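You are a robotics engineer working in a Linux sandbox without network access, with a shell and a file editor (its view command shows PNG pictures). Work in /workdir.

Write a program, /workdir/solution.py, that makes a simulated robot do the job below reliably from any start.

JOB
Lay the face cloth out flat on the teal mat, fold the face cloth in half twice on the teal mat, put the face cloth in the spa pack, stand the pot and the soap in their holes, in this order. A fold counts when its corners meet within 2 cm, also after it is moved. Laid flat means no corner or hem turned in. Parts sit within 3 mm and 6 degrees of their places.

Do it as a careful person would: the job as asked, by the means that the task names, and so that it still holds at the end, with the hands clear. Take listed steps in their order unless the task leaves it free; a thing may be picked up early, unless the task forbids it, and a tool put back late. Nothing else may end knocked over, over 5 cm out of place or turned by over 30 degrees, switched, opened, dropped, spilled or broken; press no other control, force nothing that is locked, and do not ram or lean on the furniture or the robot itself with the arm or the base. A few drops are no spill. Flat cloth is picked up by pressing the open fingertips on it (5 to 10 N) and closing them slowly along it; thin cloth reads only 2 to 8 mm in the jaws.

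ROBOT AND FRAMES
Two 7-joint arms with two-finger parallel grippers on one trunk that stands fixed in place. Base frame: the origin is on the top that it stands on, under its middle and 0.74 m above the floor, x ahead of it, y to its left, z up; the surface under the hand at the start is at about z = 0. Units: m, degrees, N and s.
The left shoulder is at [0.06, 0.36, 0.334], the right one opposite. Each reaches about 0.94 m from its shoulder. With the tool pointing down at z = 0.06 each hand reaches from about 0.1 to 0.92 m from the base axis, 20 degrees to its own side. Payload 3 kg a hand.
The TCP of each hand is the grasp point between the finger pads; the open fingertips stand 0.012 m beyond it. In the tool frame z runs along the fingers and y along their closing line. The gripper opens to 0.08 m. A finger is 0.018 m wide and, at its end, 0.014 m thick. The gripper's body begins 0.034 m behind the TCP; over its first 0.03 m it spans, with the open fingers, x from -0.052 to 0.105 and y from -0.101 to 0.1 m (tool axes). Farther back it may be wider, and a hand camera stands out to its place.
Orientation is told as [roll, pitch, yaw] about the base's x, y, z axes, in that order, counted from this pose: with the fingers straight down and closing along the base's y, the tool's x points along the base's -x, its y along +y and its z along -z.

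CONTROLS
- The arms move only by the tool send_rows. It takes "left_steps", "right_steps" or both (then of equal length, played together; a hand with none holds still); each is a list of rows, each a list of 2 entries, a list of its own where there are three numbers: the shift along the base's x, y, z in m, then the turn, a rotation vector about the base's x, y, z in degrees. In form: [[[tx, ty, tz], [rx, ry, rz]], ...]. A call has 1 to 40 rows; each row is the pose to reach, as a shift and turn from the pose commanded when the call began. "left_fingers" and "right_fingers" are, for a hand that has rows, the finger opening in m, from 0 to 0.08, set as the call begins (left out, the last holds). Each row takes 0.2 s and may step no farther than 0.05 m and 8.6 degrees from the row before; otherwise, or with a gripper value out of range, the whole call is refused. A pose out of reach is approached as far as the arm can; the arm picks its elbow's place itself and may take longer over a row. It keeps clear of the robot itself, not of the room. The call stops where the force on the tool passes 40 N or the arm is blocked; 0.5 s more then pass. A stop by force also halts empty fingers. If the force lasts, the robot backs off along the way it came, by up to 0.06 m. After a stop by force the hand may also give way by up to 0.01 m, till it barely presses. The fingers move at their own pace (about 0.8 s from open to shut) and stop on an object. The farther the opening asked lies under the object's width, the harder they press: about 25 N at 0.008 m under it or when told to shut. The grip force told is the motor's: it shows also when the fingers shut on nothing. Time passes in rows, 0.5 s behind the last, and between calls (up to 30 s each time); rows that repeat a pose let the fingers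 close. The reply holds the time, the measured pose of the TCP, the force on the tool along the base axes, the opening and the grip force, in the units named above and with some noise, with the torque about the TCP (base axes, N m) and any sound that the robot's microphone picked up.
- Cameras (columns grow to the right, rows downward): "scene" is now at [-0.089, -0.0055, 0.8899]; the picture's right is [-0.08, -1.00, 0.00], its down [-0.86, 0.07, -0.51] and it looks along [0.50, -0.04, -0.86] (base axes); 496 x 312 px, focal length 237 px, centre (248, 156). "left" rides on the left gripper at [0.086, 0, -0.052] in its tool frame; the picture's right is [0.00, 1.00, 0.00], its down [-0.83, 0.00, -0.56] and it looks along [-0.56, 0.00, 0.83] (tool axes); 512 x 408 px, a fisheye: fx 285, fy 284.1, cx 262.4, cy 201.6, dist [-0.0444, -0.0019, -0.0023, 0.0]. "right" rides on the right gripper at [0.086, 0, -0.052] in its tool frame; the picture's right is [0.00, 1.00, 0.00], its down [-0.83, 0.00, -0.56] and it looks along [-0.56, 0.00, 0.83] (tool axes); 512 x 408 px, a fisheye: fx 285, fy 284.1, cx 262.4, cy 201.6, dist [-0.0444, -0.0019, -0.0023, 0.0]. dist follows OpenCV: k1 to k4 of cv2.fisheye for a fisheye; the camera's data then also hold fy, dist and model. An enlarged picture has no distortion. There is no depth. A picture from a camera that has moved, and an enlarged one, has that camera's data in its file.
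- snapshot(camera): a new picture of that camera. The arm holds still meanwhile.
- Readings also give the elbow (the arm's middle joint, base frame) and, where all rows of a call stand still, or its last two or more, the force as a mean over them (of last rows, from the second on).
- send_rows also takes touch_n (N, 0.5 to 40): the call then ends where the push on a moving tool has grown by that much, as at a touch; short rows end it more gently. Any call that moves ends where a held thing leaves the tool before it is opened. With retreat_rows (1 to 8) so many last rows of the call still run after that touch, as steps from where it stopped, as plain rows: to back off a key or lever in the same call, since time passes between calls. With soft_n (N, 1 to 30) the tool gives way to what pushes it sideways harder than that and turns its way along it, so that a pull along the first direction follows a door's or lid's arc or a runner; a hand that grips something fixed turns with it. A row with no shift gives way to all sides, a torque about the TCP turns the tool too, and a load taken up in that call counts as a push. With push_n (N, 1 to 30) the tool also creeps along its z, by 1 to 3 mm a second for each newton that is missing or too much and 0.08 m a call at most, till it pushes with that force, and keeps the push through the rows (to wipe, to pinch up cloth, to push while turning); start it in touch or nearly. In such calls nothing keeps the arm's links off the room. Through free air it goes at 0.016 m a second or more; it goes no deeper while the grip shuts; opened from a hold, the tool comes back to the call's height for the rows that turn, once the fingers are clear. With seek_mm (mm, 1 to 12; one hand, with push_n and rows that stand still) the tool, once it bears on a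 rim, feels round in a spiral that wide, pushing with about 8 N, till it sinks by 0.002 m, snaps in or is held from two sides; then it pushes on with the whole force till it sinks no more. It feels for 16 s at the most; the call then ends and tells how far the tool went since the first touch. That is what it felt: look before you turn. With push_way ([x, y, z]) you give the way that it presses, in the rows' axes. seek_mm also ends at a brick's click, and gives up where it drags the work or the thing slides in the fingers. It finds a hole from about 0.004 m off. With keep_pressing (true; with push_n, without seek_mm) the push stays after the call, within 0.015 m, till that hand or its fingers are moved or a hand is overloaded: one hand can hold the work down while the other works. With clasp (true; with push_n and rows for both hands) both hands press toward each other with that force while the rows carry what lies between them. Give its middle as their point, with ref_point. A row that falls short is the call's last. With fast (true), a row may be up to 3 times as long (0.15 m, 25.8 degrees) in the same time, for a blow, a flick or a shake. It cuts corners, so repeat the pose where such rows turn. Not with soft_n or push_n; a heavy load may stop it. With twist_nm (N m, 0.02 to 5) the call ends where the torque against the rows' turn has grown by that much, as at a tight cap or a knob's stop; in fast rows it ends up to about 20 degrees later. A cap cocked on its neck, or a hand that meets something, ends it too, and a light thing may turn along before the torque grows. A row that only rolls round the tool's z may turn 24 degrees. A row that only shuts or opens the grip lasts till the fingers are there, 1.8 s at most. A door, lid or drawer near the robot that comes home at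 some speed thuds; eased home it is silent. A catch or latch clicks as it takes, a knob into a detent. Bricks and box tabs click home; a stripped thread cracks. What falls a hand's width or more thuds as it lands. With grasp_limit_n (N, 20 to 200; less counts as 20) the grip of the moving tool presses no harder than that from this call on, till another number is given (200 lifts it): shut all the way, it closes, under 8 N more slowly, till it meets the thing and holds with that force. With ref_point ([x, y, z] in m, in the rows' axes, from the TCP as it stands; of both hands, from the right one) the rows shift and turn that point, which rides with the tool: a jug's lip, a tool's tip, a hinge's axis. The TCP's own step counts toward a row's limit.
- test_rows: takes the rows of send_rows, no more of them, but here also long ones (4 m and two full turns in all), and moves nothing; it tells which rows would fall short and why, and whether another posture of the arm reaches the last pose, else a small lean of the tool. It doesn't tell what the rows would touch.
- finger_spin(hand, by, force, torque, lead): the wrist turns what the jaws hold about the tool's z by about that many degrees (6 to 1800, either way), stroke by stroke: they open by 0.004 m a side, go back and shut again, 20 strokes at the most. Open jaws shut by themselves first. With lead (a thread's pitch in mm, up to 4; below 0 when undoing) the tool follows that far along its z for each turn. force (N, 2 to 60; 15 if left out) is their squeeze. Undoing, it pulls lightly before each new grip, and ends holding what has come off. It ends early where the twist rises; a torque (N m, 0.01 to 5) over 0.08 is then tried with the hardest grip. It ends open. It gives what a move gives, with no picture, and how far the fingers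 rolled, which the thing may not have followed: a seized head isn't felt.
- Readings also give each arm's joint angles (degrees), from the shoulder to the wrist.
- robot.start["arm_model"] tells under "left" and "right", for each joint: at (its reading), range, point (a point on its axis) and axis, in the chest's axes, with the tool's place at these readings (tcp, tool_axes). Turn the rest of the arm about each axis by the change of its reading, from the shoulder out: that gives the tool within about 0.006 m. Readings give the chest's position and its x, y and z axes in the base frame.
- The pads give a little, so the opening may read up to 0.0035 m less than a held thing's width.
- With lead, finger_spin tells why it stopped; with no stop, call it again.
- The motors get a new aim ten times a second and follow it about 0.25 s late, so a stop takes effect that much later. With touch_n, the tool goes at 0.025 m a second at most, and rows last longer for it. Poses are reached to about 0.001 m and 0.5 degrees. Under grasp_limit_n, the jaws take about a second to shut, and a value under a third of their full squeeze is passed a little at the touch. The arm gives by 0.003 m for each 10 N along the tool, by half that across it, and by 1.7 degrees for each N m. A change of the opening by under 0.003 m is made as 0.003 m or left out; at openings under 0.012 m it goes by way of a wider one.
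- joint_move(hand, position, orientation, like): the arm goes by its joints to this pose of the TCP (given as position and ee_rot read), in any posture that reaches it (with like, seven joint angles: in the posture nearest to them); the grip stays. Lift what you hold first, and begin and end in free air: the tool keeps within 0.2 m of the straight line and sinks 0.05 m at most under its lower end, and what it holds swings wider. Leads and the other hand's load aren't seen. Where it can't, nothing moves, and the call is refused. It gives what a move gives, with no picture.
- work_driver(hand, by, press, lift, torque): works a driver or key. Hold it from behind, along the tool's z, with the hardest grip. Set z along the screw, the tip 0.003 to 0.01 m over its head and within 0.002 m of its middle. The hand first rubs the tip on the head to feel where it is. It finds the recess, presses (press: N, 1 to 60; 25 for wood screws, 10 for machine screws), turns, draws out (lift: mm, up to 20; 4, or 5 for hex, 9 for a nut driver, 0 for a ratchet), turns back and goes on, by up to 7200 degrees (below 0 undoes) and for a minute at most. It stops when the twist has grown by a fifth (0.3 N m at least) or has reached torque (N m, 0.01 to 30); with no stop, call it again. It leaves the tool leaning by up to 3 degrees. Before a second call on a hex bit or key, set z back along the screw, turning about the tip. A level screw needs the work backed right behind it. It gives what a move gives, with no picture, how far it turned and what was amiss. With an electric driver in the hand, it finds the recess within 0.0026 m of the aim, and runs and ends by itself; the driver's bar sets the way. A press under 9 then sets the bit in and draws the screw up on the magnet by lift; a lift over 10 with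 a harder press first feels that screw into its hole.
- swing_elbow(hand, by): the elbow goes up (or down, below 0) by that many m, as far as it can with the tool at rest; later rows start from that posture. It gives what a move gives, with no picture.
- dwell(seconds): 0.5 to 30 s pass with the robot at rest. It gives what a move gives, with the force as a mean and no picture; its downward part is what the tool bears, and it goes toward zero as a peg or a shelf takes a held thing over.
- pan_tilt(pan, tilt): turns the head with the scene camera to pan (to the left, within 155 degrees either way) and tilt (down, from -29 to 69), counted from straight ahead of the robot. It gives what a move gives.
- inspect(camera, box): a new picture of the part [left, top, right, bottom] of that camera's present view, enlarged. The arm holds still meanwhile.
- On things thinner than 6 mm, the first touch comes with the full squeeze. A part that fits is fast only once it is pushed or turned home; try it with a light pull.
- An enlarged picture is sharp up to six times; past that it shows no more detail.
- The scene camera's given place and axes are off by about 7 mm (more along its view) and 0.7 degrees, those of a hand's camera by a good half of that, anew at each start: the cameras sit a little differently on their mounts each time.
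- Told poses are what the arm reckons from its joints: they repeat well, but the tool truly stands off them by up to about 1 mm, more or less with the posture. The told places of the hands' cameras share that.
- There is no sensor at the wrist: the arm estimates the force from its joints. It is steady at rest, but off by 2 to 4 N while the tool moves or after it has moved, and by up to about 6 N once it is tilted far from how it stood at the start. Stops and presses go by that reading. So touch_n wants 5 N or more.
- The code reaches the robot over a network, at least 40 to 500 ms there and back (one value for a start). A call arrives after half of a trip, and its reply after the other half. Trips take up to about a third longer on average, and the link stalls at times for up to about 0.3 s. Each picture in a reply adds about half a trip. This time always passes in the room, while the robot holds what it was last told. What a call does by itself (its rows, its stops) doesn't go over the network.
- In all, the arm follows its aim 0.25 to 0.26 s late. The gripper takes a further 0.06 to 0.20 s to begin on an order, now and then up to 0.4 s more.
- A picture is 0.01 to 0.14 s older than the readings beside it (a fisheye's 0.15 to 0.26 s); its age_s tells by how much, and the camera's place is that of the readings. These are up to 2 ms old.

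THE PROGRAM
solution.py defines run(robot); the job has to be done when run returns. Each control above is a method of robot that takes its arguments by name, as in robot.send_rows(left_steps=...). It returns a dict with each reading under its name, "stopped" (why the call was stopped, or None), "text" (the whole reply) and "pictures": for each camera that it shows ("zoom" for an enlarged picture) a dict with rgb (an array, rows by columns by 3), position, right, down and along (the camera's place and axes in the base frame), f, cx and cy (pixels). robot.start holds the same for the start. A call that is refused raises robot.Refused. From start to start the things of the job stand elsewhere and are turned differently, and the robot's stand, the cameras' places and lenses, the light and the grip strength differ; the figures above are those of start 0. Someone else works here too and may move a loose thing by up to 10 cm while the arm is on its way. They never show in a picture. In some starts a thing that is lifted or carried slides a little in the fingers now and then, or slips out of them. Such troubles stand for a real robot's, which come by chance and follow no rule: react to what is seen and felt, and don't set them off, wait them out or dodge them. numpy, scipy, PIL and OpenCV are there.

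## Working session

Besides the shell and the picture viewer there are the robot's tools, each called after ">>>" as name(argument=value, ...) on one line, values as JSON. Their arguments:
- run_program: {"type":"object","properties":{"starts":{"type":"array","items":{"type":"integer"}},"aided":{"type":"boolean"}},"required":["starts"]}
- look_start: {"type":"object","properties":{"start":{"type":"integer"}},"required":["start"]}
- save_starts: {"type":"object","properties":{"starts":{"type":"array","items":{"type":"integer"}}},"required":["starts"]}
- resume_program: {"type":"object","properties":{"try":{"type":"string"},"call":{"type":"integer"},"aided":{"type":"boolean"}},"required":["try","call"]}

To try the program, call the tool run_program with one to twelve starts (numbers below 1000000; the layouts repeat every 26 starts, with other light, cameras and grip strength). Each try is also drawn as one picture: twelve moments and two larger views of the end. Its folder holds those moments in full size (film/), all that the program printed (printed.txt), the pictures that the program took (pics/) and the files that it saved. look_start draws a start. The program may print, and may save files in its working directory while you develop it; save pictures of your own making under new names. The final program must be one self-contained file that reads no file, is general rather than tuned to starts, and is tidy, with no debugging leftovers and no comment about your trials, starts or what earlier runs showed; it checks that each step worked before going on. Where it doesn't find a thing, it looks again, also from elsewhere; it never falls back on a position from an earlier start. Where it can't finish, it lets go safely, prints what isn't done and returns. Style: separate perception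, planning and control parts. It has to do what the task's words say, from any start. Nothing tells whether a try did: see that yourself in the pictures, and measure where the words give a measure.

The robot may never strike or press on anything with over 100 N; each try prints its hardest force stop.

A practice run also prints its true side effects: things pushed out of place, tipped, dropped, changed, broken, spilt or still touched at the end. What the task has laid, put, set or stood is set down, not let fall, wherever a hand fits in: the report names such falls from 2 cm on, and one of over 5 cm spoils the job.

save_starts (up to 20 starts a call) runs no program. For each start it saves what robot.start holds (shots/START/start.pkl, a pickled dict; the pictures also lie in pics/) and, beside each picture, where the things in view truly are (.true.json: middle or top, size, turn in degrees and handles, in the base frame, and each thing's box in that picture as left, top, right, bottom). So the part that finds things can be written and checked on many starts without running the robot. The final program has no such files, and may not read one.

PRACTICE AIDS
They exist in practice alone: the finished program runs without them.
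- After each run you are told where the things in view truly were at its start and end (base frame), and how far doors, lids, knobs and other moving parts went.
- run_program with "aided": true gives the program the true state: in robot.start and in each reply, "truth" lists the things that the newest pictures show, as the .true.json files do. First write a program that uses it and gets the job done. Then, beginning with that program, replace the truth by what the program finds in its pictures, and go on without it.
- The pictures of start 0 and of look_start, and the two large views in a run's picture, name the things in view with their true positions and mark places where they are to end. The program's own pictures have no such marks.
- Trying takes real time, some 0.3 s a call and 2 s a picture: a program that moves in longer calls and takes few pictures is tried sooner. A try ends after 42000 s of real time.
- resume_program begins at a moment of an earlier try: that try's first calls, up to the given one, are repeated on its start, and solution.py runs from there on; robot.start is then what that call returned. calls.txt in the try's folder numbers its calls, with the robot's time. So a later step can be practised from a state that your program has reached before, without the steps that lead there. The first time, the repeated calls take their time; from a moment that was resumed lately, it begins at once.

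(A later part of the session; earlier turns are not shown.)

>>> run_program(starts=[104,105,106,107,108,109,110,111,112,113,114,116], aided=true)

```text
start 104: the program ran to its end; ended at 280 s after 182 calls; force stops 0; side effects: none; picture: runs/032_start104/film.png
truly, at the start (base frame, m): face cloth middle [0.298, -0.378, 0.018], its own corners [[0.174, -0.421, 0.016], [0.349, -0.494, 0.007], [0.415, -0.358, 0.007], [0.242, -0.256, 0.011]], 40% lying open; teal mat top [0.5, -0.11, 0.0], turned 90.0 degrees; spa pack top [0.576, 0.206, 0.004], turned 85.0 degrees; spa pack middle [0.579, 0.244, 0.018], turned 85.0 degrees; night cream pot middle [0.403, 0.186, 0.016], turned 102.0 degrees; boxed soap middle [0.375, 0.302, 0.014], turned 14.0 degrees; face cloth tray middle [0.3, -0.377, 0.02], turned 67.0 degrees
truly, at the end (base frame, m): face cloth middle [0.576, 0.194, 0.018], its own corners [[0.659, 0.27, 0.007], [0.656, 0.268, 0.017], [0.638, 0.247, 0.026], [0.653, 0.249, 0.007]], 25% lying open; teal mat top [0.5, -0.11, 0.0], turned 90.0 degrees; spa pack top [0.576, 0.206, 0.004], turned 85.0 degrees; spa pack middle [0.579, 0.244, 0.018], turned 85.0 degrees; night cream pot middle [0.403, 0.186, 0.016], turned 102.0 degrees; boxed soap middle [0.375, 0.302, 0.014], turned 14.0 degrees; face cloth tray middle [0.288, -0.407, 0.02], turned 67.0 degrees

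start 105: the program ran to its end; ended at 359 s after 235 calls; force stops 0; side effects: none; picture: runs/032_start105/film.png
truly, at the start (base frame, m): face cloth middle [0.292, -0.282, 0.018], its own corners [[0.208, -0.384, 0.016], [0.396, -0.355, 0.007], [0.381, -0.204, 0.007], [0.181, -0.207, 0.011]], 40% lying open; teal mat top [0.5, -0.01, 0.0], turned 90.0 degrees; spa pack top [0.567, 0.307, 0.004], turned 90.0 degrees; spa pack middle [0.567, 0.345, 0.018], turned 90.0 degrees; night cream pot middle [0.375, 0.287, 0.016], turned 88.0 degrees; boxed soap middle [0.387, 0.362, 0.014], turned 117.0 degrees
truly, at the end (base frame, m): face cloth middle [0.558, 0.302, 0.019], its own corners [[0.627, 0.382, 0.009], [0.627, 0.381, 0.019], [0.608, 0.379, 0.024], [0.622, 0.37, 0.007]], 25% lying open; teal mat top [0.5, -0.01, 0.0], turned 90.0 degrees; spa pack top [0.567, 0.307, 0.004], turned 90.0 degrees; spa pack middle [0.567, 0.345, 0.018], turned 90.0 degrees; night cream pot middle [0.375, 0.287, 0.016], turned 88.0 degrees; boxed soap middle [0.387, 0.362, 0.014], turned 117.0 degrees; face cloth tray middle [0.294, -0.3, 0.02], turned 98.0 degrees

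start 106: the program ran to its end; ended at 354 s after 242 calls; force stops 0; side effects: spa tray was pushed out of place; picture: runs/032_start106/film.png
truly, at the start (base frame, m): face cloth middle [0.415, -0.277, 0.018], its own corners [[0.288, -0.312, 0.016], [0.457, -0.396, 0.007], [0.533, -0.265, 0.007], [0.367, -0.152, 0.011]], 40% lying open; teal mat top [0.5, -0.06, 0.0], turned 90.0 degrees; spa pack top [0.544, 0.489, 0.004], turned -81.0 degrees; spa pack middle [0.551, 0.452, 0.018], turned -81.0 degrees; night cream pot middle [0.418, 0.243, 0.016], turned 101.0 degrees; boxed soap middle [0.347, 0.32, 0.014], turned -52.0 degrees; face cloth tray middle [0.416, -0.276, 0.02], turned 64.0 degrees
truly, at the end (base frame, m): face cloth middle [0.543, 0.483, 0.019], its own corners [[0.592, 0.574, 0.009], [0.608, 0.571, 0.018], [0.593, 0.566, 0.027], [0.591, 0.561, 0.007]], 27% lying open; teal mat top [0.5, -0.06, 0.0], turned 90.0 degrees; spa pack top [0.545, 0.489, 0.004], turned -81.0 degrees; spa pack middle [0.551, 0.452, 0.018], turned -81.0 degrees; night cream pot middle [0.418, 0.243, 0.016], turned 101.0 degrees; boxed soap middle [0.347, 0.32, 0.014], turned -52.0 degrees; face cloth tray middle [0.382, -0.373, 0.02], turned 63.0 degrees

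start 107: the program ran to its end; ended at 333 s after 192 calls; force stops 0; side effects: spa tray was pushed out of place; picture: runs/032_start107/film.png
truly, at the start (base frame, m): face cloth middle [0.413, -0.247, 0.018], its own corners [[0.392, -0.378, 0.016], [0.54, -0.259, 0.007], [0.452, -0.136, 0.007], [0.28, -0.239, 0.011]], 40% lying open; teal mat top [0.5, -0.01, 0.0], turned 90.0 degrees; spa pack top [0.577, 0.306, 0.004], turned 87.0 degrees; spa pack middle [0.579, 0.344, 0.018], turned 87.0 degrees; night cream pot middle [0.401, 0.279, 0.016], turned 80.0 degrees; boxed soap middle [0.369, 0.351, 0.014], turned 114.0 degrees; face cloth tray middle [0.413, -0.246, 0.02], turned 129.0 degrees
truly, at the end (base frame, m): face cloth middle [0.57, 0.299, 0.019], its own corners [[0.64, 0.377, 0.01], [0.639, 0.373, 0.019], [0.625, 0.365, 0.025], [0.641, 0.365, 0.007]], 25% lying open; teal mat top [0.5, -0.01, 0.0], turned 90.0 degrees; spa pack top [0.577, 0.306, 0.004], turned 87.0 degrees; spa pack middle [0.579, 0.344, 0.018], turned 87.0 degrees; night cream pot middle [0.401, 0.279, 0.016], turned 80.0 degrees; boxed soap middle [0.369, 0.351, 0.014], turned 114.0 degrees; face cloth tray middle [0.466, -0.331, 0.02], turned 130.0 degrees

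start 108: the program ran to its end; ended at 330 s after 230 calls; force stops 0; side effects: spa tray was pushed out of place; picture: runs/032_start108/film.png
truly, at the start (base frame, m): face cloth middle [0.322, -0.268, 0.018], its own corners [[0.191, -0.284, 0.016], [0.346, -0.393, 0.007], [0.441, -0.274, 0.007], [0.294, -0.138, 0.011]], 40% lying open; teal mat top [0.5, -0.01, 0.0], turned 90.0 degrees; spa pack top [0.575, 0.305, 0.004], turned 89.0 degrees; spa pack middle [0.576, 0.343, 0.018], turned 89.0 degrees; night cream pot middle [0.41, 0.258, 0.016], turned 104.0 degrees; boxed soap middle [0.379, 0.374, 0.014], turned -87.0 degrees; face cloth tray middle [0.324, -0.268, 0.02], turned 55.0 degrees
truly, at the end (base frame, m): face cloth middle [0.487, 0.118, 0.013], its own corners [[0.426, 0.202, 0.005], [0.42, 0.204, 0.013], [0.418, 0.191, 0.019], [0.436, 0.194, 0.003]], 29% lying open; teal mat top [0.5, -0.01, 0.0], turned 90.0 degrees; spa pack top [0.575, 0.305, 0.004], turned 89.0 degrees; spa pack middle [0.576, 0.343, 0.018], turned 89.0 degrees; night cream pot middle [0.41, 0.258, 0.016], turned 104.0 degrees; boxed soap middle [0.379, 0.374, 0.014], turned -87.0 degrees; face cloth tray middle [0.297, -0.321, 0.02], turned 56.0 degrees

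start 109: the program ran to its end; ended at 316 s after 240 calls; force stops 0; side effects: none; picture: runs/032_start109/film.png
truly, at the start (base frame, m): face cloth middle [0.379, -0.3, 0.018], its own corners [[0.293, -0.4, 0.016], [0.481, -0.376, 0.007], [0.471, -0.225, 0.007], [0.27, -0.223, 0.011]], 39% lying open; teal mat top [0.5, -0.01, 0.0], turned 90.0 degrees; spa pack top [0.577, 0.412, 0.004], turned -99.0 degrees; spa pack middle [0.571, 0.375, 0.018], turned -99.0 degrees; night cream pot middle [0.387, 0.277, 0.016], turned 86.0 degrees; boxed soap middle [0.338, 0.359, 0.014], turned -166.0 degrees; face cloth tray middle [0.38, -0.299, 0.02], turned 97.0 degrees
truly, at the end (base frame, m): face cloth middle [0.57, 0.421, 0.019], its own corners [[0.623, 0.328, 0.007], [0.623, 0.346, 0.007], [0.608, 0.338, 0.025], [0.622, 0.336, 0.022]], 25% lying open; teal mat top [0.5, -0.01, 0.0], turned 90.0 degrees; spa pack top [0.577, 0.412, 0.004], turned -99.0 degrees; spa pack middle [0.571, 0.375, 0.018], turned -99.0 degrees; night cream pot middle [0.387, 0.277, 0.016], turned 86.0 degrees; boxed soap middle [0.338, 0.359, 0.014], turned -166.0 degrees; face cloth tray middle [0.38, -0.299, 0.02], turned 97.0 degrees

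start 110: the program ran to its end; ended at 322 s after 188 calls; force stops 0; side effects: none; picture: runs/032_start110/film.png
truly, at the start (base frame, m): face cloth middle [0.281, -0.318, 0.018], its own corners [[0.19, -0.414, 0.016], [0.379, -0.398, 0.007], [0.375, -0.247, 0.007], [0.175, -0.237, 0.011]], 40% lying open; teal mat top [0.5, -0.01, 0.0], turned 90.0 degrees; spa pack top [0.559, 0.308, 0.004], turned 80.0 degrees; spa pack middle [0.565, 0.345, 0.018], turned 80.0 degrees; night cream pot middle [0.371, 0.248, 0.016], turned 94.0 degrees; boxed soap middle [0.33, 0.356, 0.014], turned 54.0 degrees; face cloth tray middle [0.281, -0.317, 0.02], turned 95.0 degrees
truly, at the end (base frame, m): face cloth middle [0.557, 0.302, 0.02], its own corners [[0.634, 0.366, 0.01], [0.648, 0.36, 0.024], [0.628, 0.365, 0.025], [0.627, 0.358, 0.007]], 26% lying open; teal mat top [0.5, -0.01, 0.0], turned 90.0 degrees; spa pack top [0.559, 0.308, 0.004], turned 80.0 degrees; spa pack middle [0.565, 0.345, 0.018], turned 80.0 degrees; night cream pot middle [0.371, 0.248, 0.016], turned 94.0 degrees; boxed soap middle [0.33, 0.356, 0.014], turned 54.0 degrees; face cloth tray middle [0.282, -0.314, 0.02], turned 96.0 degrees

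start 111: the program ran to its end; ended at 229 s after 127 calls; force stops 0; side effects: spa tray was pushed out of place; picture: runs/032_start111/film.png
truly, at the start (base frame, m): face cloth middle [0.469, -0.233, 0.018], its own corners [[0.422, -0.355, 0.016], [0.591, -0.27, 0.007], [0.53, -0.131, 0.007], [0.341, -0.196, 0.011]], 40% lying open; teal mat top [0.5, -0.01, 0.0], turned 90.0 degrees; spa pack top [0.579, 0.299, 0.004], turned 91.0 degrees; spa pack middle [0.578, 0.337, 0.018], turned 91.0 degrees; night cream pot middle [0.414, 0.274, 0.016], turned 92.0 degrees; boxed soap middle [0.361, 0.355, 0.014], turned 111.0 degrees; face cloth tray middle [0.47, -0.231, 0.02], turned 117.0 degrees
truly, at the end (base frame, m): face cloth middle [0.646, -0.003, 0.017], its own corners [[0.724, 0.018, 0.004], [0.665, 0.006, 0.003], [0.692, -0.005, 0.003], [0.73, 0.01, 0.018]], 29% lying open; teal mat top [0.5, -0.01, 0.0], turned 90.0 degrees; spa pack top [0.579, 0.299, 0.004], turned 91.0 degrees; spa pack middle [0.578, 0.337, 0.018], turned 91.0 degrees; night cream pot middle [0.414, 0.274, 0.016], turned 92.0 degrees; boxed soap middle [0.361, 0.355, 0.014], turned 111.0 degrees; face cloth tray middle [0.507, -0.322, 0.02], turned 117.0 degrees

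start 112: the program ran to its end; ended at 350 s after 243 calls; force stops 0; side effects: none; picture: runs/032_start112/film.png
truly, at the start (base frame, m): face cloth middle [0.41, -0.317, 0.018], its own corners [[0.302, -0.393, 0.016], [0.49, -0.415, 0.007], [0.516, -0.266, 0.007], [0.322, -0.216, 0.011]], 40% lying open; teal mat top [0.5, -0.01, 0.0], turned 90.0 degrees; spa pack top [0.563, 0.307, 0.004], turned 88.0 degrees; spa pack middle [0.565, 0.345, 0.018], turned 88.0 degrees; night cream pot middle [0.408, 0.264, 0.016], turned 96.0 degrees; boxed soap middle [0.386, 0.364, 0.014], turned -144.0 degrees; face cloth tray middle [0.41, -0.316, 0.02], turned 83.0 degrees
truly, at the end (base frame, m): face cloth middle [0.559, 0.317, 0.019], its own corners [[0.598, 0.235, 0.029], [0.623, 0.249, 0.007], [0.625, 0.234, 0.008], [0.627, 0.237, 0.018]], 26% lying open; teal mat top [0.5, -0.01, 0.0], turned 90.0 degrees; spa pack top [0.563, 0.307, 0.004], turned 88.0 degrees; spa pack middle [0.565, 0.345, 0.018], turned 88.0 degrees; night cream pot middle [0.408, 0.264, 0.016], turned 96.0 degrees; boxed soap middle [0.386, 0.364, 0.014], turned -144.0 degrees; face cloth tray middle [0.411, -0.316, 0.02], turned 83.0 degrees

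start 113: the program ran to its end; ended at 362 s after 212 calls; force stops 0; side effects: spa tray was pushed out of place; picture: runs/032_start113/film.png
truly, at the start (base frame, m): face cloth middle [0.339, -0.247, 0.018], its own corners [[0.259, -0.352, 0.016], [0.445, -0.317, 0.007], [0.426, -0.167, 0.007], [0.226, -0.177, 0.011]], 40% lying open; teal mat top [0.5, -0.01, 0.0], turned 90.0 degrees; spa pack top [0.577, 0.302, 0.004], turned 93.0 degrees; spa pack middle [0.575, 0.34, 0.018], turned 93.0 degrees; night cream pot middle [0.405, 0.259, 0.016], turned 93.0 degrees; boxed soap middle [0.331, 0.392, 0.014], turned -48.0 degrees; face cloth tray middle [0.34, -0.246, 0.02], turned 101.0 degrees
truly, at the end (base frame, m): face cloth middle [0.58, 0.301, 0.018], its own corners [[0.641, 0.388, 0.007], [0.643, 0.384, 0.018], [0.629, 0.379, 0.024], [0.647, 0.371, 0.008]], 26% lying open; teal mat top [0.5, -0.01, 0.0], turned 90.0 degrees; spa pack top [0.577, 0.302, 0.004], turned 93.0 degrees; spa pack middle [0.575, 0.34, 0.018], turned 93.0 degrees; night cream pot middle [0.405, 0.259, 0.016], turned 93.0 degrees; boxed soap middle [0.331, 0.392, 0.014], turned -48.0 degrees; face cloth tray middle [0.355, -0.31, 0.02], turned 100.0 degrees

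start 114: the program ran to its end; ended at 337 s after 224 calls; force stops 0; side effects: none; picture: runs/032_start114/film.png
truly, at the start (base frame, m): face cloth middle [0.335, -0.284, 0.018], its own corners [[0.204, -0.298, 0.016], [0.357, -0.409, 0.007], [0.454, -0.292, 0.007], [0.309, -0.153, 0.011]], 40% lying open; teal mat top [0.5, -0.01, 0.0], turned 90.0 degrees; spa pack top [0.56, 0.305, 0.004], turned 86.0 degrees; spa pack middle [0.562, 0.343, 0.018], turned 86.0 degrees; night cream pot middle [0.395, 0.258, 0.016], turned 79.0 degrees; boxed soap middle [0.355, 0.358, 0.014], turned -21.0 degrees; face cloth tray middle [0.337, -0.284, 0.02], turned 54.0 degrees
truly, at the end (base frame, m): face cloth middle [0.563, 0.301, 0.018], its own corners [[0.635, 0.381, 0.007], [0.636, 0.374, 0.019], [0.621, 0.369, 0.026], [0.638, 0.365, 0.007]], 26% lying open; teal mat top [0.5, -0.01, 0.0], turned 90.0 degrees; spa pack top [0.56, 0.305, 0.004], turned 86.0 degrees; spa pack middle [0.562, 0.343, 0.018], turned 86.0 degrees; night cream pot middle [0.395, 0.258, 0.016], turned 79.0 degrees; boxed soap middle [0.355, 0.358, 0.014], turned -21.0 degrees; face cloth tray middle [0.314, -0.326, 0.02], turned 56.0 degrees

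start 116: the program ran to its end; ended at 302 s after 186 calls; force stops 0; side effects: spa tray was pushed out of place; picture: runs/032_start116/film.png
truly, at the start (base frame, m): face cloth middle [0.36, -0.246, 0.018], its own corners [[0.232, -0.279, 0.016], [0.4, -0.366, 0.007], [0.478, -0.236, 0.007], [0.314, -0.12, 0.011]], 40% lying open; teal mat top [0.5, -0.01, 0.0], turned 90.0 degrees; spa pack top [0.584, 0.3, 0.004], turned 94.0 degrees; spa pack middle [0.582, 0.338, 0.018], turned 94.0 degrees; night cream pot middle [0.381, 0.288, 0.016], turned 117.0 degrees; boxed soap middle [0.33, 0.363, 0.014], turned 68.0 degrees; face cloth tray middle [0.361, -0.245, 0.02], turned 63.0 degrees
truly, at the end (base frame, m): face cloth middle [0.477, 0.086, 0.012], its own corners [[0.419, 0.179, 0.003], [0.417, 0.175, 0.018], [0.415, 0.16, 0.021], [0.431, 0.17, 0.003]], 28% lying open; teal mat top [0.5, -0.01, 0.0], turned 90.0 degrees; spa pack top [0.584, 0.3, 0.004], turned 94.0 degrees; spa pack middle [0.582, 0.338, 0.018], turned 94.0 degrees; night cream pot middle [0.381, 0.288, 0.016], turned 117.0 degrees; boxed soap middle [0.33, 0.363, 0.014], turned 68.0 degrees; face cloth tray middle [0.332, -0.325, 0.02], turned 63.0 degrees
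```

```bash
cd /workdir; for s in 104 105 106 107 108 109; do echo == $s; grep -E "VAR|STR|LAY|SETB|ERR|force" runs/032_start$s/log.txt | cut -c12-150; done
```

```text
== 104
 VAR fold1 3012 skew seen 5 true 4
 STR hang    3012 top 17 side 1 bottom [61, 6] moving [-26, 15] still [-7, 14]
 VAR strip-x z 24 ahead 30 by 22
    force l z24.3 down [1.3, -2.1, 0.1] slid [-0.2, -2.1, 2.4] r z23.4 down [-2.3, -0.3, 1.6] slid [-2.9, -0.3, 1.0]
 STR pressed 3012 top 15 side 1 bottom [52, 11] moving [-26, 13] still [-8, 14]
 STR stroked 3012 top 17 side 1 bottom [52, 11] moving [-26, 13] still [-8, 14]
 VAR strip-x z 20 ahead 50 by 22
    force l z20.8 down [0.8, 1.0, 1.7] slid [0.1, 1.3, 3.3] r z20.5 down [-3.4, -1.5, 3.7] slid [-1.8, 1.1, 5.1]
 STR pressed 3012 top 17 side 1 bottom [29, 11] moving [-27, 13] still [-8, 14]
 STR stroked 3012 top 17 side 1 bottom [29, 11] moving [-27, 13] still [-8, 14]
 STR final   3012 top 17 side 1 bottom [60, 7] moving [-26, 15] still [-7, 14]
 LAY turned  top 37 at [82, 80] x [-8, 0, -1, -28] u [-13, 0, -1, -9] z [3, 5, 16, 21] S 29
 VAR fwd z 37 inset [25, 20] open 0 vec [0, 12]
    force l z36.3 down [0.8, 1.1, -0.4] slid [0.6, 1.3, 0.0]
 LAY pressed top 37 at [82, 80] x [-8, 0, -1, -28] u [-13, 0, -1, -9] z [3, 5, 16, 20] S 29
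 LAY stroked top 37 at [82, 80] x [-8, 0, -1, -28] u [-13, 0, -1, -9] z [3, 5, 16, 21] S 29
 VAR fwd z 34 inset [50, 25] open 50 vec [0, 12]
    force l z34.1 down [-1.5, 0.3, 2.1] slid [-0.7, 0.7, 2.6]
 LAY pressed top 33 at [83, 81] x [-8, 0, -2, -29] u [-14, 0, -2, -8] z [3, 5, 16, 20] S 30
 LAY stroked top 36 at [83, 81] x [-8, 0, -2, -29] u [-14, 0, -2, -9] z [3, 5, 16, 21] S 30
 VAR fwd z 31 inset [25, 60] open 0 vec [8, 12]
    force l z31.6 down [-0.2, 0.5, 1.5] slid [1.1, -0.1, 1.9]
 LAY pressed top 36 at [86, 93] x [-8, 0, -2, -28] u [-13, 0, -1, -9] z [3, 5, 16, 21] S 29
 LAY stroked top 36 at [86, 93] x [-8, 0, -2, -28] u [-13, 0, -1, -9] z [3, 5, 16, 21] S 29
 LAY ready   top 36 at [82, 79] x [-8, 0, -2, -28] u [-13, 0, -1, -8] z [3, 5, 16, 21] S 29
 LAY stowed  top 45 at [82, 78] x [-21, 0, -2, -24] u [-5, 0, -3, -20] z [7, 7, 17, 26] S 31
== 105
 VAR fold1 3012 skew seen 1 true 3
 STR hang    3012 top 16 side 1 bottom [63, 1] moving [-12, 3] still [-10, 4]
 VAR strip-x z 22 ahead 30 by 16
    force l z21.9 down [-0.1, -0.3, 0.9] slid [-0.2, -0.1, 0.0] r z22.0 down [1.7, 1.4, 0.5] slid [-1.9, -0.1, -0.3]
 STR pressed 3012 top 16 side 1 bottom [48, 1] moving [-12, 3] still [-10, 4]
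 STR stroked 3012 top 17 side 1 bottom [49, 1] moving [-11, 3] still [-10, 4]
 VAR strip-x z 17 ahead 50 by 15
    force l z18.7 down [-3.8, 0.4, 7.3] slid [-5.0, -0.3, 9.9] r z19.0 down [-2.7, -0.2, 5.2] slid [-3.5, 3.5, 5.0]
 STR pressed 3012 top 17 side 1 bottom [33, 1] moving [-11, 2] still [-10, 4]
 STR stroked 3012 top 17 side 1 bottom [34, 1] moving [-11, 3] still [-10, 4]
 VAR strip-y z 21 by 12
    force l z20.3 down [-0.4, 1.3, 1.4] slid [-1.2, 0.0, 1.1] r z20.3 down [-0.7, -1.9, 0.0] slid [-1.3, -1.8, -0.9]
 STR pressed 3012 top 17 side 1 bottom [35, -6] moving [-11, 5] still [-9, 4]
 STR stroked 3012 top 17 side 1 bottom [35, -5] moving [-11, 4] still [-10, 5]
 VAR strip-y z 17 by 11
    force l z17.8 down [-0.5, 0.6, 1.3] slid [0.9, 0.5, 0.2] r z18.0 down [2.0, 1.8, 2.9] slid [1.2, -0.6, 4.1]
 STR pressed 3012 top 17 side 1 bottom [35, -16] moving [-12, 7] still [-9, 5]
 STR stroked 3012 top 17 side 1 bottom [36, -16] moving [-12, 5] still [-11, 5]
 STR final   3012 top 17 side 1 bottom [64, -2] moving [-12, 5] still [-11, 5]
 LAY turned  top 55 at [76, 78] x [-11, 0, 3, -9] u [-4, 0, 0, -72] z [3, 5, 16, 47] S 73
 VAR uncurl z 38
    force l z38.0 down [1.1, -1.1, -0.4] slid [-0.3, -1.6, -0.5]
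 LAY pressed top 38 at [76, 78] x [-11, 0, 3, -2] u [-4, 0, 0, -17] z [3, 4, 14, 20] S 18
 LAY stroked top 38 at [76, 78] x [-11, 0, 3, -2] u [-4, 0, 0, -17] z [3, 4, 14, 20] S 18
 VAR fwd z 31 inset [50, 25] open 50 vec [8, 12]
    force l z32.1 down [0.0, -0.7, 0.8] slid [1.0, -2.5, 1.1]
 LAY pressed top 36 at [83, 89] x [-11, 0, 4, -1] u [-4, 0, -1, -18] z [3, 4, 16, 20] S 18
 LAY stroked top 37 at [83, 89] x [-11, 0, 3, -1] u [-4, 0, 0, -17] z [3, 4, 15, 20] S 17
 VAR fwd z 27 inset [25, 60] open 0 vec [0, 12]
    force l z27.8 down [-1.6, -0.6, 4.5] slid [-0.2, -2.1, 3.7]
 LAY pressed top 36 at [81, 100] x [-11, 0, 3, 2] u [-4, 0, 0, -19] z [3, 4, 15, 20] S 20
 LAY stroked top 37 at [80, 101] x [-10, 0, 3, 1] u [-4, 0, 0, -17] z [3, 4, 14, 20] S 17
 VAR fwd z 37 inset [25, 20] open 0 vec [0, 12]
    force l z37.3 down [-0.8, 0.9, 0.3] slid [-0.4, 0.1, -1.5]
 LAY pressed top 37 at [81, 101] x [-11, 0, 2, 0] u [-4, 0, 0, -17] z [3, 4, 15, 20] S 17
 LAY stroked top 37 at [80, 101] x [-10, 0, 3, 1] u [-4, 0, 0, -17] z [3, 4, 14, 20] S 17
 VAR fwd z 34 inset [50, 25] open 50 vec [8, 12]
    force l z33.8 down [0.9, -0.5, 0.6] slid [1.2, -2.2, 0.5]
 LAY pressed top 36 at [82, 103] x [-11, 0, 3, 2] u [-5, 0, 0, -16] z [3, 4, 14, 19] S 17
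 LAY stroked top 37 at [82, 103] x [-11, 0, 3, 1] u [-5, 0, 0, -17] z [3, 4, 14, 20] S 17
 VAR fwd z 31 inset [25, 60] open 0 vec [8, 12]
    force l z31.0 down [-0.9, 0.0, 2.0] slid [-0.9, -2.2, 0.8]
 LAY pressed top 36 at [85, 114] x [-11, 0, 3, 3] u [-5, 0, 0, -18] z [3, 4, 14, 20] S 19
 LAY stroked top 36 at [85, 114] x [-11, 0, 3, 3] u [-5, 0, 1, -17] z [3, 4, 14, 20] S 18
 VAR fwd z 27 inset [25, 20] open 0 vec [0, 12]
    force l z28.1 down [0.4, 0.4, 3.7] slid [0.5, -1.5, 3.7]
 LAY pressed top 35 at [83, 126] x [-11, 0, 3, 3] u [-5, 0, 0, -17] z [2, 3, 11, 14] S 18
 LAY stroked top 36 at [83, 126] x [-10, 0, 3, 3] u [-5, 0, 1, -16] z [3, 5, 14, 20] S 17
 VAR fwd z 37 inset [50, 25] open 50 vec [0, 12]
    force l z37.4 down [0.7, 0.5, 0.0] slid [0.4, 0.2, -0.8]
 LAY pressed top 36 at [83, 126] x [-10, 0, 3, 3] u [-5, 0, 1, -16] z [3, 5, 14, 20] S 17
 LAY stroked top 36 at [83, 126] x [-10, 0, 3, 3] u [-5, 0, 1, -16] z [3, 5, 14, 20] S 17
 LAY ready   top 36 at [76, 77] x [-11, 0, 3, 1] u [-3, 0, 1, -16] z [3, 5, 14, 20] S 17
 LAY stowed  top 45 at [76, 70] x [-12, 0, -1, -2] u [-6, 0, 0, -19] z [7, 9, 19, 24] S 19
== 106
 VAR fold1 3012 skew seen 10 true 8
 STR hang    3012 top 16 side 1 bottom [64, 3] moving [-9, 6] still [-11, 7]
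 VAR strip-x z 19 ahead 30 by 15
    force l z20.7 down [1.5, 4.6, 4.6] slid [0.1, 0.7, 5.4] r z20.5 down [0.1, 1.7, 1.9] slid [-0.8, 1.0, 4.5]
 STR pressed 3012 top 19 side 1 bottom [49, 3] moving [-7, 6] still [-11, 6]
 STR stroked 3012 top 16 side 1 bottom [50, 3] moving [-8, 6] still [-10, 6]
 VAR strip-x z 22 ahead 50 by 14
    force l z22.3 down [-2.4, 0.6, -1.2] slid [-1.9, 0.2, -1.3] r z22.5 down [-0.9, 0.6, 1.1] slid [0.0, -0.1, 1.3]
 STR pressed 3012 top 17 side 1 bottom [36, 2] moving [-7, 5] still [-10, 6]
 STR stroked 3012 top 17 side 1 bottom [36, 2] moving [-7, 6] still [-10, 6]
 VAR strip-y z 22 by 10
    force l z22.2 down [-1.2, -0.1, 0.0] slid [-2.0, -1.2, -0.6] r z21.8 down [-2.0, 1.4, 0.2] slid [-0.5, 0.9, 0.0]
 STR pressed 3012 top 17 side 1 bottom [37, 1] moving [-8, 7] still [-10, 7]
 STR stroked 3012 top 17 side 1 bottom [37, 1] moving [-7, 6] still [-10, 6]
 VAR strip-y z 19 by 10
    force l z19.6 down [-1.7, 0.2, -0.2] slid [0.2, -1.4, -0.4] r z19.2 down [-1.6, -0.8, 0.8] slid [-0.2, -1.7, 0.4]
 STR pressed 3012 top 16 side 1 bottom [37, -8] moving [-8, 9] still [-11, 7]
 STR stroked 3012 top 16 side 1 bottom [37, -8] moving [-8, 8] still [-10, 6]
 STR final   3012 top 16 side 1 bottom [66, 1] moving [-8, 8] still [-10, 6]
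 LAY turned  top 63 at [74, 72] x [-11, 0, 0, -4] u [-6, 0, 4, -76] z [3, 6, 14, 32] S 80
 VAR uncurl z 35
    force l z35.5 down [1.1, -1.0, 0.7] slid [-0.4, -2.1, -0.2]
 LAY pressed top 34 at [70, 80] x [-10, 0, 0, -6] u [-6, 0, 5, 4] z [3, 5, 10, 18] S 15
 LAY stroked top 34 at [70, 80] x [-10, 0, 0, -4] u [-6, 0, 5, 0] z [3, 6, 13, 21] S 15
 VAR fwd z 27 inset [50, 25] open 50 vec [0, 12]
    force l z28.7 down [-1.1, -2.4, 0.8] slid [0.5, -5.4, 3.3]
 LAY pressed top 31 at [71, 91] x [-11, 0, -1, -6] u [-6, 0, 5, -2] z [2, 6, 13, 23] S 15
 LAY stroked top 33 at [71, 92] x [-10, 0, -1, -4] u [-7, 0, 4, -1] z [3, 6, 13, 21] S 14
 VAR fwd z 37 inset [25, 60] open 0 vec [8, 12]
    force l z37.8 down [-0.1, -0.2, -1.5] slid [-0.4, -0.4, -1.4]
 LAY pressed top 33 at [71, 92] x [-10, 0, -1, -4] u [-7, 0, 4, -1] z [3, 6, 13, 21] S 14
 LAY stroked top 33 at [71, 92] x [-10, 0, -1, -4] u [-7, 0, 4, -1] z [3, 6, 13, 21] S 14
 VAR fwd z 34 inset [25, 20] open 0 vec [8, 12]
    force l z33.9 down [0.4, 0.4, 0.4] slid [1.3, 0.7, 1.0]
 LAY pressed top 34 at [73, 95] x [-10, 0, -1, -3] u [-6, 0, 5, 0] z [3, 5, 10, 18] S 14
 LAY stroked top 34 at [73, 95] x [-11, 0, -1, -4] u [-6, 0, 5, 0] z [3, 6, 13, 21] S 15
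 VAR fwd z 31 inset [50, 25] open 50 vec [0, 12]
    force l z32.2 down [1.7, -0.8, -0.5] slid [0.3, -0.7, -0.1]
 LAY pressed top 31 at [72, 107] x [-10, 0, -1, -3] u [-7, 0, 5, -2] z [2, 6, 12, 22] S 15
 LAY stroked top 33 at [73, 107] x [-11, 0, -1, -3] u [-7, 0, 5, -1] z [3, 6, 13, 21] S 16
 VAR fwd z 27 inset [25, 60] open 0 vec [0, 12]
    force l z27.7 down [1.3, 2.5, 2.9] slid [1.9, -0.5, 4.4]
 LAY pressed top 33 at [72, 118] x [-10, 0, -1, -2] u [-7, 0, 4, -3] z [4, 7, 14, 22] S 14
 LAY stroked top 33 at [72, 119] x [-11, 0, -2, -3] u [-7, 0, 4, -2] z [3, 6, 13, 21] S 14
 VAR fwd z 37 inset [25, 20] open 0 vec [8, 12]
    force l z35.8 down [0.4, 0.2, 0.5] slid [-0.4, -0.1, 0.9]
 LAY pressed top 33 at [72, 119] x [-11, 0, -2, -3] u [-7, 0, 4, -2] z [3, 6, 13, 20] S 14
 LAY stroked top 33 at [72, 119] x [-11, 0, -2, -3] u [-7, 0, 4, -2] z [3, 6, 13, 21] S 14
 VAR fwd z 34 inset [50, 25] open 50 vec [8, 12]
    force l z34.9 down [-1.8, -0.3, -0.5] slid [-2.0, -1.4, 0.7]
 LAY pressed top 33 at [74, 120] x [-10, 0, -1, -2] u [-7, 0, 5, -1] z [2, 5, 10, 18] S 15
 LAY stroked top 33 at [74, 120] x [-10, 0, -1, -2] u [-7, 0, 5, -1] z [3, 6, 13, 21] S 15
 LAY ready   top 33 at [74, 69] x [-11, 0, -1, -2] u [-6, 0, 5, -1] z [3, 6, 13, 21] S 15
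 LAY stowed  top 44 at [78, 63] x [-13, 0, -6, -8] u [-4, 0, 15, -1] z [7, 9, 18, 27] S 20
== 107
 VAR fold1 3012 skew seen 0 true 1
 STR final   3012 top 16 side 1 bottom [63, 1] moving [-11, 4] still [-12, 4]
 LAY turned  top 36 at [74, 77] x [-10, 0, 1, -3] u [-3, 0, 1, -16] z [3, 5, 14, 21] S 17
 VAR fwd z 27 inset [25, 20] open 0 vec [8, 12]
    force l z27.8 down [-0.9, -2.5, 3.2] slid [2.0, -2.8, 2.8]
 LAY pressed top 34 at [82, 88] x [-11, 0, 0, -3] u [-3, 0, 1, -16] z [2, 5, 11, 15] S 17
 LAY stroked top 35 at [81, 89] x [-11, 0, 1, -2] u [-4, 0, 0, -16] z [3, 5, 14, 21] S 16
 VAR fwd z 37 inset [50, 25] open 50 vec [8, 12]
    force l z36.2 down [0.9, -3.2, 1.5] slid [2.5, -3.5, 2.4]
 LAY pressed top 35 at [81, 89] x [-11, 0, 1, -2] u [-4, 0, 0, -16] z [3, 5, 14, 21] S 16
 LAY stroked top 35 at [81, 89] x [-11, 0, 1, -2] u [-4, 0, 0, -16] z [3, 5, 14, 21] S 16
 VAR fwd z 34 inset [25, 60] open 0 vec [0, 12]
    force l z33.9 down [1.9, -0.2, 1.2] slid [0.5, -2.5, -0.3]
 LAY pressed top 35 at [81, 90] x [-11, 0, 0, -2] u [-4, 0, 0, -16] z [3, 5, 13, 21] S 16
 LAY stroked top 35 at [81, 90] x [-11, 0, 0, -2] u [-4, 0, 0, -17] z [3, 5, 14, 21] S 17
 LAY ready   top 35 at [76, 78] x [-11, 0, 0, -3] u [-4, 0, 0, -17] z [3, 5, 14, 21] S 17
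 LAY stowed  top 43 at [77, 74] x [-12, 0, -4, -11] u [0, 0, -1, -16] z [7, 10, 19, 25] S 19
== 108
 VAR fold1 3012 skew seen 10 true 11
 STR hang    3012 top 16 side 1 bottom [65, 3] moving [-7, 8] still [-11, 7]
 VAR strip-x z 22 ahead 50 by 14
    force l z22.1 down [-0.4, 0.6, 0.6] slid [-0.9, 0.4, 1.1] r z22.8 down [2.2, 0.3, 0.8] slid [1.6, 1.1, 1.1]
 STR pressed 3012 top 16 side 1 bottom [53, 2] moving [-7, 8] still [-11, 8]
 STR stroked 3012 top 16 side 1 bottom [53, 2] moving [-7, 8] still [-12, 7]
 VAR strip-x z 17 ahead 30 by 14
    force l z19.2 down [-1.5, 2.7, 4.1] slid [-1.9, 0.6, 6.7] r z19.1 down [1.9, -2.2, 6.2] slid [-0.2, 0.7, 6.8]
 STR pressed 3012 top 18 side 1 bottom [39, 2] moving [-6, 7] still [-11, 7]
 STR stroked 3012 top 16 side 1 bottom [39, 2] moving [-7, 7] still [-11, 7]
 VAR strip-y z 22 by 9
    force l z22.4 down [0.1, -1.4, -0.6] slid [-0.2, -0.2, -0.6] r z22.9 down [1.8, 1.6, 1.1] slid [0.0, 2.9, 0.2]
 STR pressed 3012 top 16 side 1 bottom [41, -2] moving [-6, 9] still [-11, 8]
 STR stroked 3012 top 16 side 1 bottom [40, 0] moving [-7, 8] still [-11, 7]
 VAR strip-y z 19 by 8
    force l z19.4 down [1.6, -0.2, 1.6] slid [-0.3, -0.5, 1.5] r z19.8 down [0.4, -0.3, 1.0] slid [1.0, -2.0, -0.1]
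 STR pressed 3012 top 16 side 1 bottom [40, -9] moving [-6, 8] still [-10, 8]
 STR stroked 3012 top 16 side 1 bottom [41, -8] moving [-6, 8] still [-11, 7]
 STR final   3012 top 16 side 1 bottom [66, 0] moving [-6, 8] still [-11, 7]
 LAY turned  top 35 at [71, 75] x [-11, 0, 7, 6] u [-7, 0, 2, -10] z [3, 5, 14, 19] S 20
 VAR fwd z 37 inset [50, 25] open 50 vec [0, 12]
    force l z37.8 down [0.3, 2.4, 0.3] slid [0.2, -1.3, -0.9]
 LAY pressed top 35 at [71, 75] x [-11, 0, 7, 7] u [-7, 0, 2, -10] z [3, 5, 14, 19] S 20
 LAY stroked top 35 at [71, 75] x [-11, 0, 7, 6] u [-7, 0, 2, -10] z [3, 5, 14, 19] S 20
 VAR fwd z 34 inset [25, 60] open 0 vec [0, 12]
    force l z34.1 down [-0.1, -3.2, -0.7] slid [-0.2, -5.1, -1.2]
 LAY pressed top 34 at [68, 81] x [-10, 0, 7, 7] u [-7, 0, 2, -10] z [3, 5, 14, 19] S 19
 LAY stroked top 34 at [68, 81] x [-10, 0, 7, 7] u [-7, 0, 2, -11] z [3, 5, 14, 19] S 19
 VAR fwd z 31 inset [25, 20] open 0 vec [8, 12]
    force l z31.2 down [1.4, -0.2, -1.7] slid [0.6, -0.1, 0.2]
 LAY pressed top 33 at [77, 93] x [-11, 0, 7, 7] u [-8, 0, 2, -10] z [2, 4, 9, 15] S 21
 LAY stroked top 33 at [77, 94] x [-11, 0, 6, 7] u [-8, 0, 2, -11] z [3, 5, 13, 19] S 20
 VAR fwd z 27 inset [50, 25] open 50 vec [8, 12]
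    force l z28.3 down [-1.0, 1.3, 5.4] slid [1.5, 0.1, 3.6]
 LAY pressed top 32 at [84, 105] x [-10, 0, 7, 8] u [-8, 0, 2, -10] z [2, 4, 12, 16] S 20
 LAY stroked top 33 at [85, 105] x [-10, 0, 7, 8] u [-7, 0, 3, -10] z [3, 5, 13, 19] S 20
 VAR fwd z 37 inset [25, 60] open 0 vec [0, 12]
    force l z36.4 down [1.1, 0.2, -0.5] slid [-0.7, -1.3, 0.4]
 LAY pressed top 33 at [85, 105] x [-10, 0, 7, 8] u [-7, 0, 3, -10] z [3, 5, 13, 19] S 20
 LAY stroked top 33 at [85, 105] x [-10, 0, 7, 8] u [-7, 0, 3, -10] z [3, 5, 13, 19] S 20
 VAR fwd z 34 inset [25, 20] open 0 vec [0, 12]
    force l z33.7 down [1.2, 1.4, 2.0] slid [1.3, -0.1, 2.1]
 LAY pressed top 32 at [84, 110] x [-10, 0, 7, 8] u [-8, 0, 2, -10] z [2, 4, 12, 18] S 20
 LAY stroked top 33 at [85, 110] x [-11, 0, 6, 7] u [-9, 0, 2, -11] z [3, 5, 13, 19] S 20
 VAR fwd z 31 inset [50, 25] open 50 vec [8, 12]
    force l z31.3 down [-0.2, -0.2, 1.2] slid [2.1, -3.0, 2.2]
 LAY pressed top 32 at [92, 121] x [-11, 0, 7, 8] u [-8, 0, 2, -11] z [2, 4, 13, 17] S 21
 LAY stroked top 32 at [92, 121] x [-10, 0, 7, 8] u [-9, 0, 2, -11] z [3, 5, 13, 19] S 20
 VAR fwd z 27 inset [25, 60] open 0 vec [8, 12]
    force l z27.9 down [1.0, -0.4, 2.9] slid [-0.1, -4.7, 3.0]
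 LAY pressed top 32 at [99, 132] x [-11, 0, 6, 8] u [-8, 0, 2, -12] z [3, 5, 14, 19] S 20
 LAY stroked top 32 at [98, 133] x [-10, 0, 6, 8] u [-8, 0, 2, -11] z [3, 5, 13, 19] S 19
 LAY ready   top 32 at [71, 76] x [-11, 0, 6, 7] u [-7, 0, 1, -12] z [3, 5, 13, 19] S 19
 SETBACK a pose is out of reach
 SETBACK a pose is out of reach
 SETBACK a pose is out of reach
== 109
 VAR fold1 2301 skew seen -7 true -7
 STR hang    2301 top 16 side -1 bottom [61, 4] moving [-11, 7] still [-13, 9]
 VAR strip-x z 19 ahead 50 by 17
    force l z20.2 down [-0.5, -0.3, 2.6] slid [-1.0, 0.6, 3.9] r z20.1 down [1.6, 0.3, 4.0] slid [-1.6, 0.9, 3.9]
 STR pressed 2301 top 16 side -1 bottom [45, 3] moving [-10, 7] still [-13, 9]
 STR stroked 2301 top 16 side -1 bottom [46, 3] moving [-10, 7] still [-12, 9]
 VAR strip-x z 22 ahead 30 by 16
    force l z22.0 down [-1.4, 0.8, 1.2] slid [-0.2, 0.7, 1.2] r z21.7 down [0.3, 1.3, 1.7] slid [-0.8, 0.6, 0.6]
 STR pressed 2301 top 16 side -1 bottom [30, 3] moving [-10, 7] still [-12, 9]
 STR stroked 2301 top 16 side -1 bottom [30, 3] moving [-10, 7] still [-12, 9]
 VAR strip-y z 21 by 8
    force l z20.4 down [-0.2, 0.4, 0.9] slid [-0.3, 1.2, 2.6] r z20.3 down [-2.9, -0.3, 1.6] slid [-1.0, -0.5, -0.1]
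 STR pressed 2301 top 17 side -1 bottom [32, 0] moving [-9, 9] still [-12, 9]
 STR stroked 2301 top 16 side -1 bottom [31, 2] moving [-10, 7] still [-12, 9]
 VAR strip-y z 17 by 8
    force l z18.2 down [1.5, 0.3, 2.3] slid [0.9, 1.4, 4.3] r z17.1 down [0.3, -0.4, 1.7] slid [2.5, -0.6, 1.6]
 STR pressed 2301 top 17 side -1 bottom [31, -6] moving [-10, 7] still [-12, 9]
 STR stroked 2301 top 17 side -1 bottom [32, -5] moving [-10, 8] still [-13, 9]
 STR final   2301 top 17 side -1 bottom [63, 1] moving [-10, 8] still [-13, 9]
 LAY turned  top 37 at [73, 80] x [-12, 0, 1, -2] u [-7, 0, -5, -18] z [3, 3, 20, 22] S 18
 VAR fwd z 34 inset [50, 25] open 50 vec [8, 12]
    force l z33.9 down [-1.0, 0.6, 1.0] slid [-0.3, 1.0, -0.4]
 LAY pressed top 37 at [75, 81] x [-13, 0, 0, -3] u [-7, 0, -5, -18] z [3, 3, 17, 18] S 18
 LAY stroked top 37 at [75, 81] x [-13, 0, 0, -3] u [-7, 0, -5, -18] z [3, 3, 20, 22] S 18
 VAR fwd z 31 inset [25, 60] open 0 vec [8, 12]
    force l z30.9 down [0.2, 0.1, 0.2] slid [0.6, -0.2, -1.9]
 LAY pressed top 37 at [77, 92] x [-13, 0, 0, -1] u [-9, 0, -5, -19] z [3, 3, 20, 22] S 19
 LAY stroked top 37 at [76, 93] x [-12, 0, 1, -1] u [-9, 0, -5, -19] z [3, 3, 20, 22] S 19
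 VAR fwd z 27 inset [25, 20] open 0 vec [0, 12]
    force l z28.6 down [-0.6, 1.3, 2.4] slid [1.3, 2.3, 3.1]
 LAY pressed top 36 at [76, 105] x [-12, 0, 1, -1] u [-9, 0, -6, -19] z [2, 3, 14, 14] S 19
 LAY stroked top 37 at [76, 105] x [-13, 0, 0, -1] u [-9, 0, -5, -19] z [3, 3, 19, 22] S 19
 VAR fwd z 37 inset [50, 25] open 50 vec [0, 12]
    force l z36.4 down [-0.9, 0.7, 2.3] slid [0.3, -0.2, 1.8]
 LAY pressed top 36 at [76, 105] x [-13, 0, 0, -1] u [-9, 0, -5, -19] z [3, 3, 19, 22] S 19
 LAY stroked top 37 at [76, 105] x [-13, 0, 0, -1] u [-9, 0, -5, -19] z [3, 3, 19, 22] S 19
 VAR fwd z 34 inset [25, 60] open 0 vec [8, 12]
    force l z33.9 down [-0.8, 1.4, 1.3] slid [-1.8, -0.4, 0.1]
 LAY pressed top 36 at [75, 106] x [-12, 0, 1, 0] u [-9, 0, -5, -18] z [3, 3, 19, 21] S 18
 LAY stroked top 36 at [75, 106] x [-12, 0, 1, 0] u [-9, 0, -5, -19] z [3, 3, 19, 22] S 19
 VAR fwd z 31 inset [25, 20] open 0 vec [8, 12]
    force l z32.0 down [-0.7, -0.4, -0.9] slid [0.6, 0.8, -0.5]
 LAY pressed top 36 at [83, 117] x [-13, 0, 1, 0] u [-9, 0, -5, -18] z [2, 3, 15, 17] S 18
 LAY stroked top 37 at [82, 117] x [-12, 0, 1, 1] u [-9, 0, -5, -18] z [3, 3, 19, 22] S 18
 VAR fwd z 27 inset [50, 25] open 50 vec [0, 12]
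    force l z28.1 down [1.2, 1.0, 4.0] slid [0.8, 2.7, 5.1]
 LAY pressed top 34 at [82, 124] x [-14, 0, 0, -1] u [-5, 0, -2, -15] z [2, 4, 18, 18] S 16
 LAY stroked top 36 at [82, 124] x [-13, 0, 0, 0] u [-5, 0, -1, -14] z [3, 4, 18, 22] S 16
 VAR fwd z 37 inset [25, 60] open 0 vec [0, 12]
    force l z37.2 down [0.1, 0.4, -0.1] slid [-0.3, 2.0, -0.8]
 LAY pressed top 36 at [82, 124] x [-13, 0, 0, 0] u [-5, 0, -1, -14] z [3, 4, 18, 22] S 16
 LAY stroked top 36 at [82, 124] x [-13, 0, 0, 0] u [-5, 0, -1, -14] z [3, 4, 18, 22] S 16
 LAY ready   top 36 at [75, 73] x [-14, 0, 0, -2] u [-3, 0, -1, -14] z [3, 4, 18, 22] S 16
 LAY stowed  top 51 at [80, 71] x [-18, 0, -8, -7] u [-4, 0, -3, -17] z [7, 7, 22, 25] S 18
```

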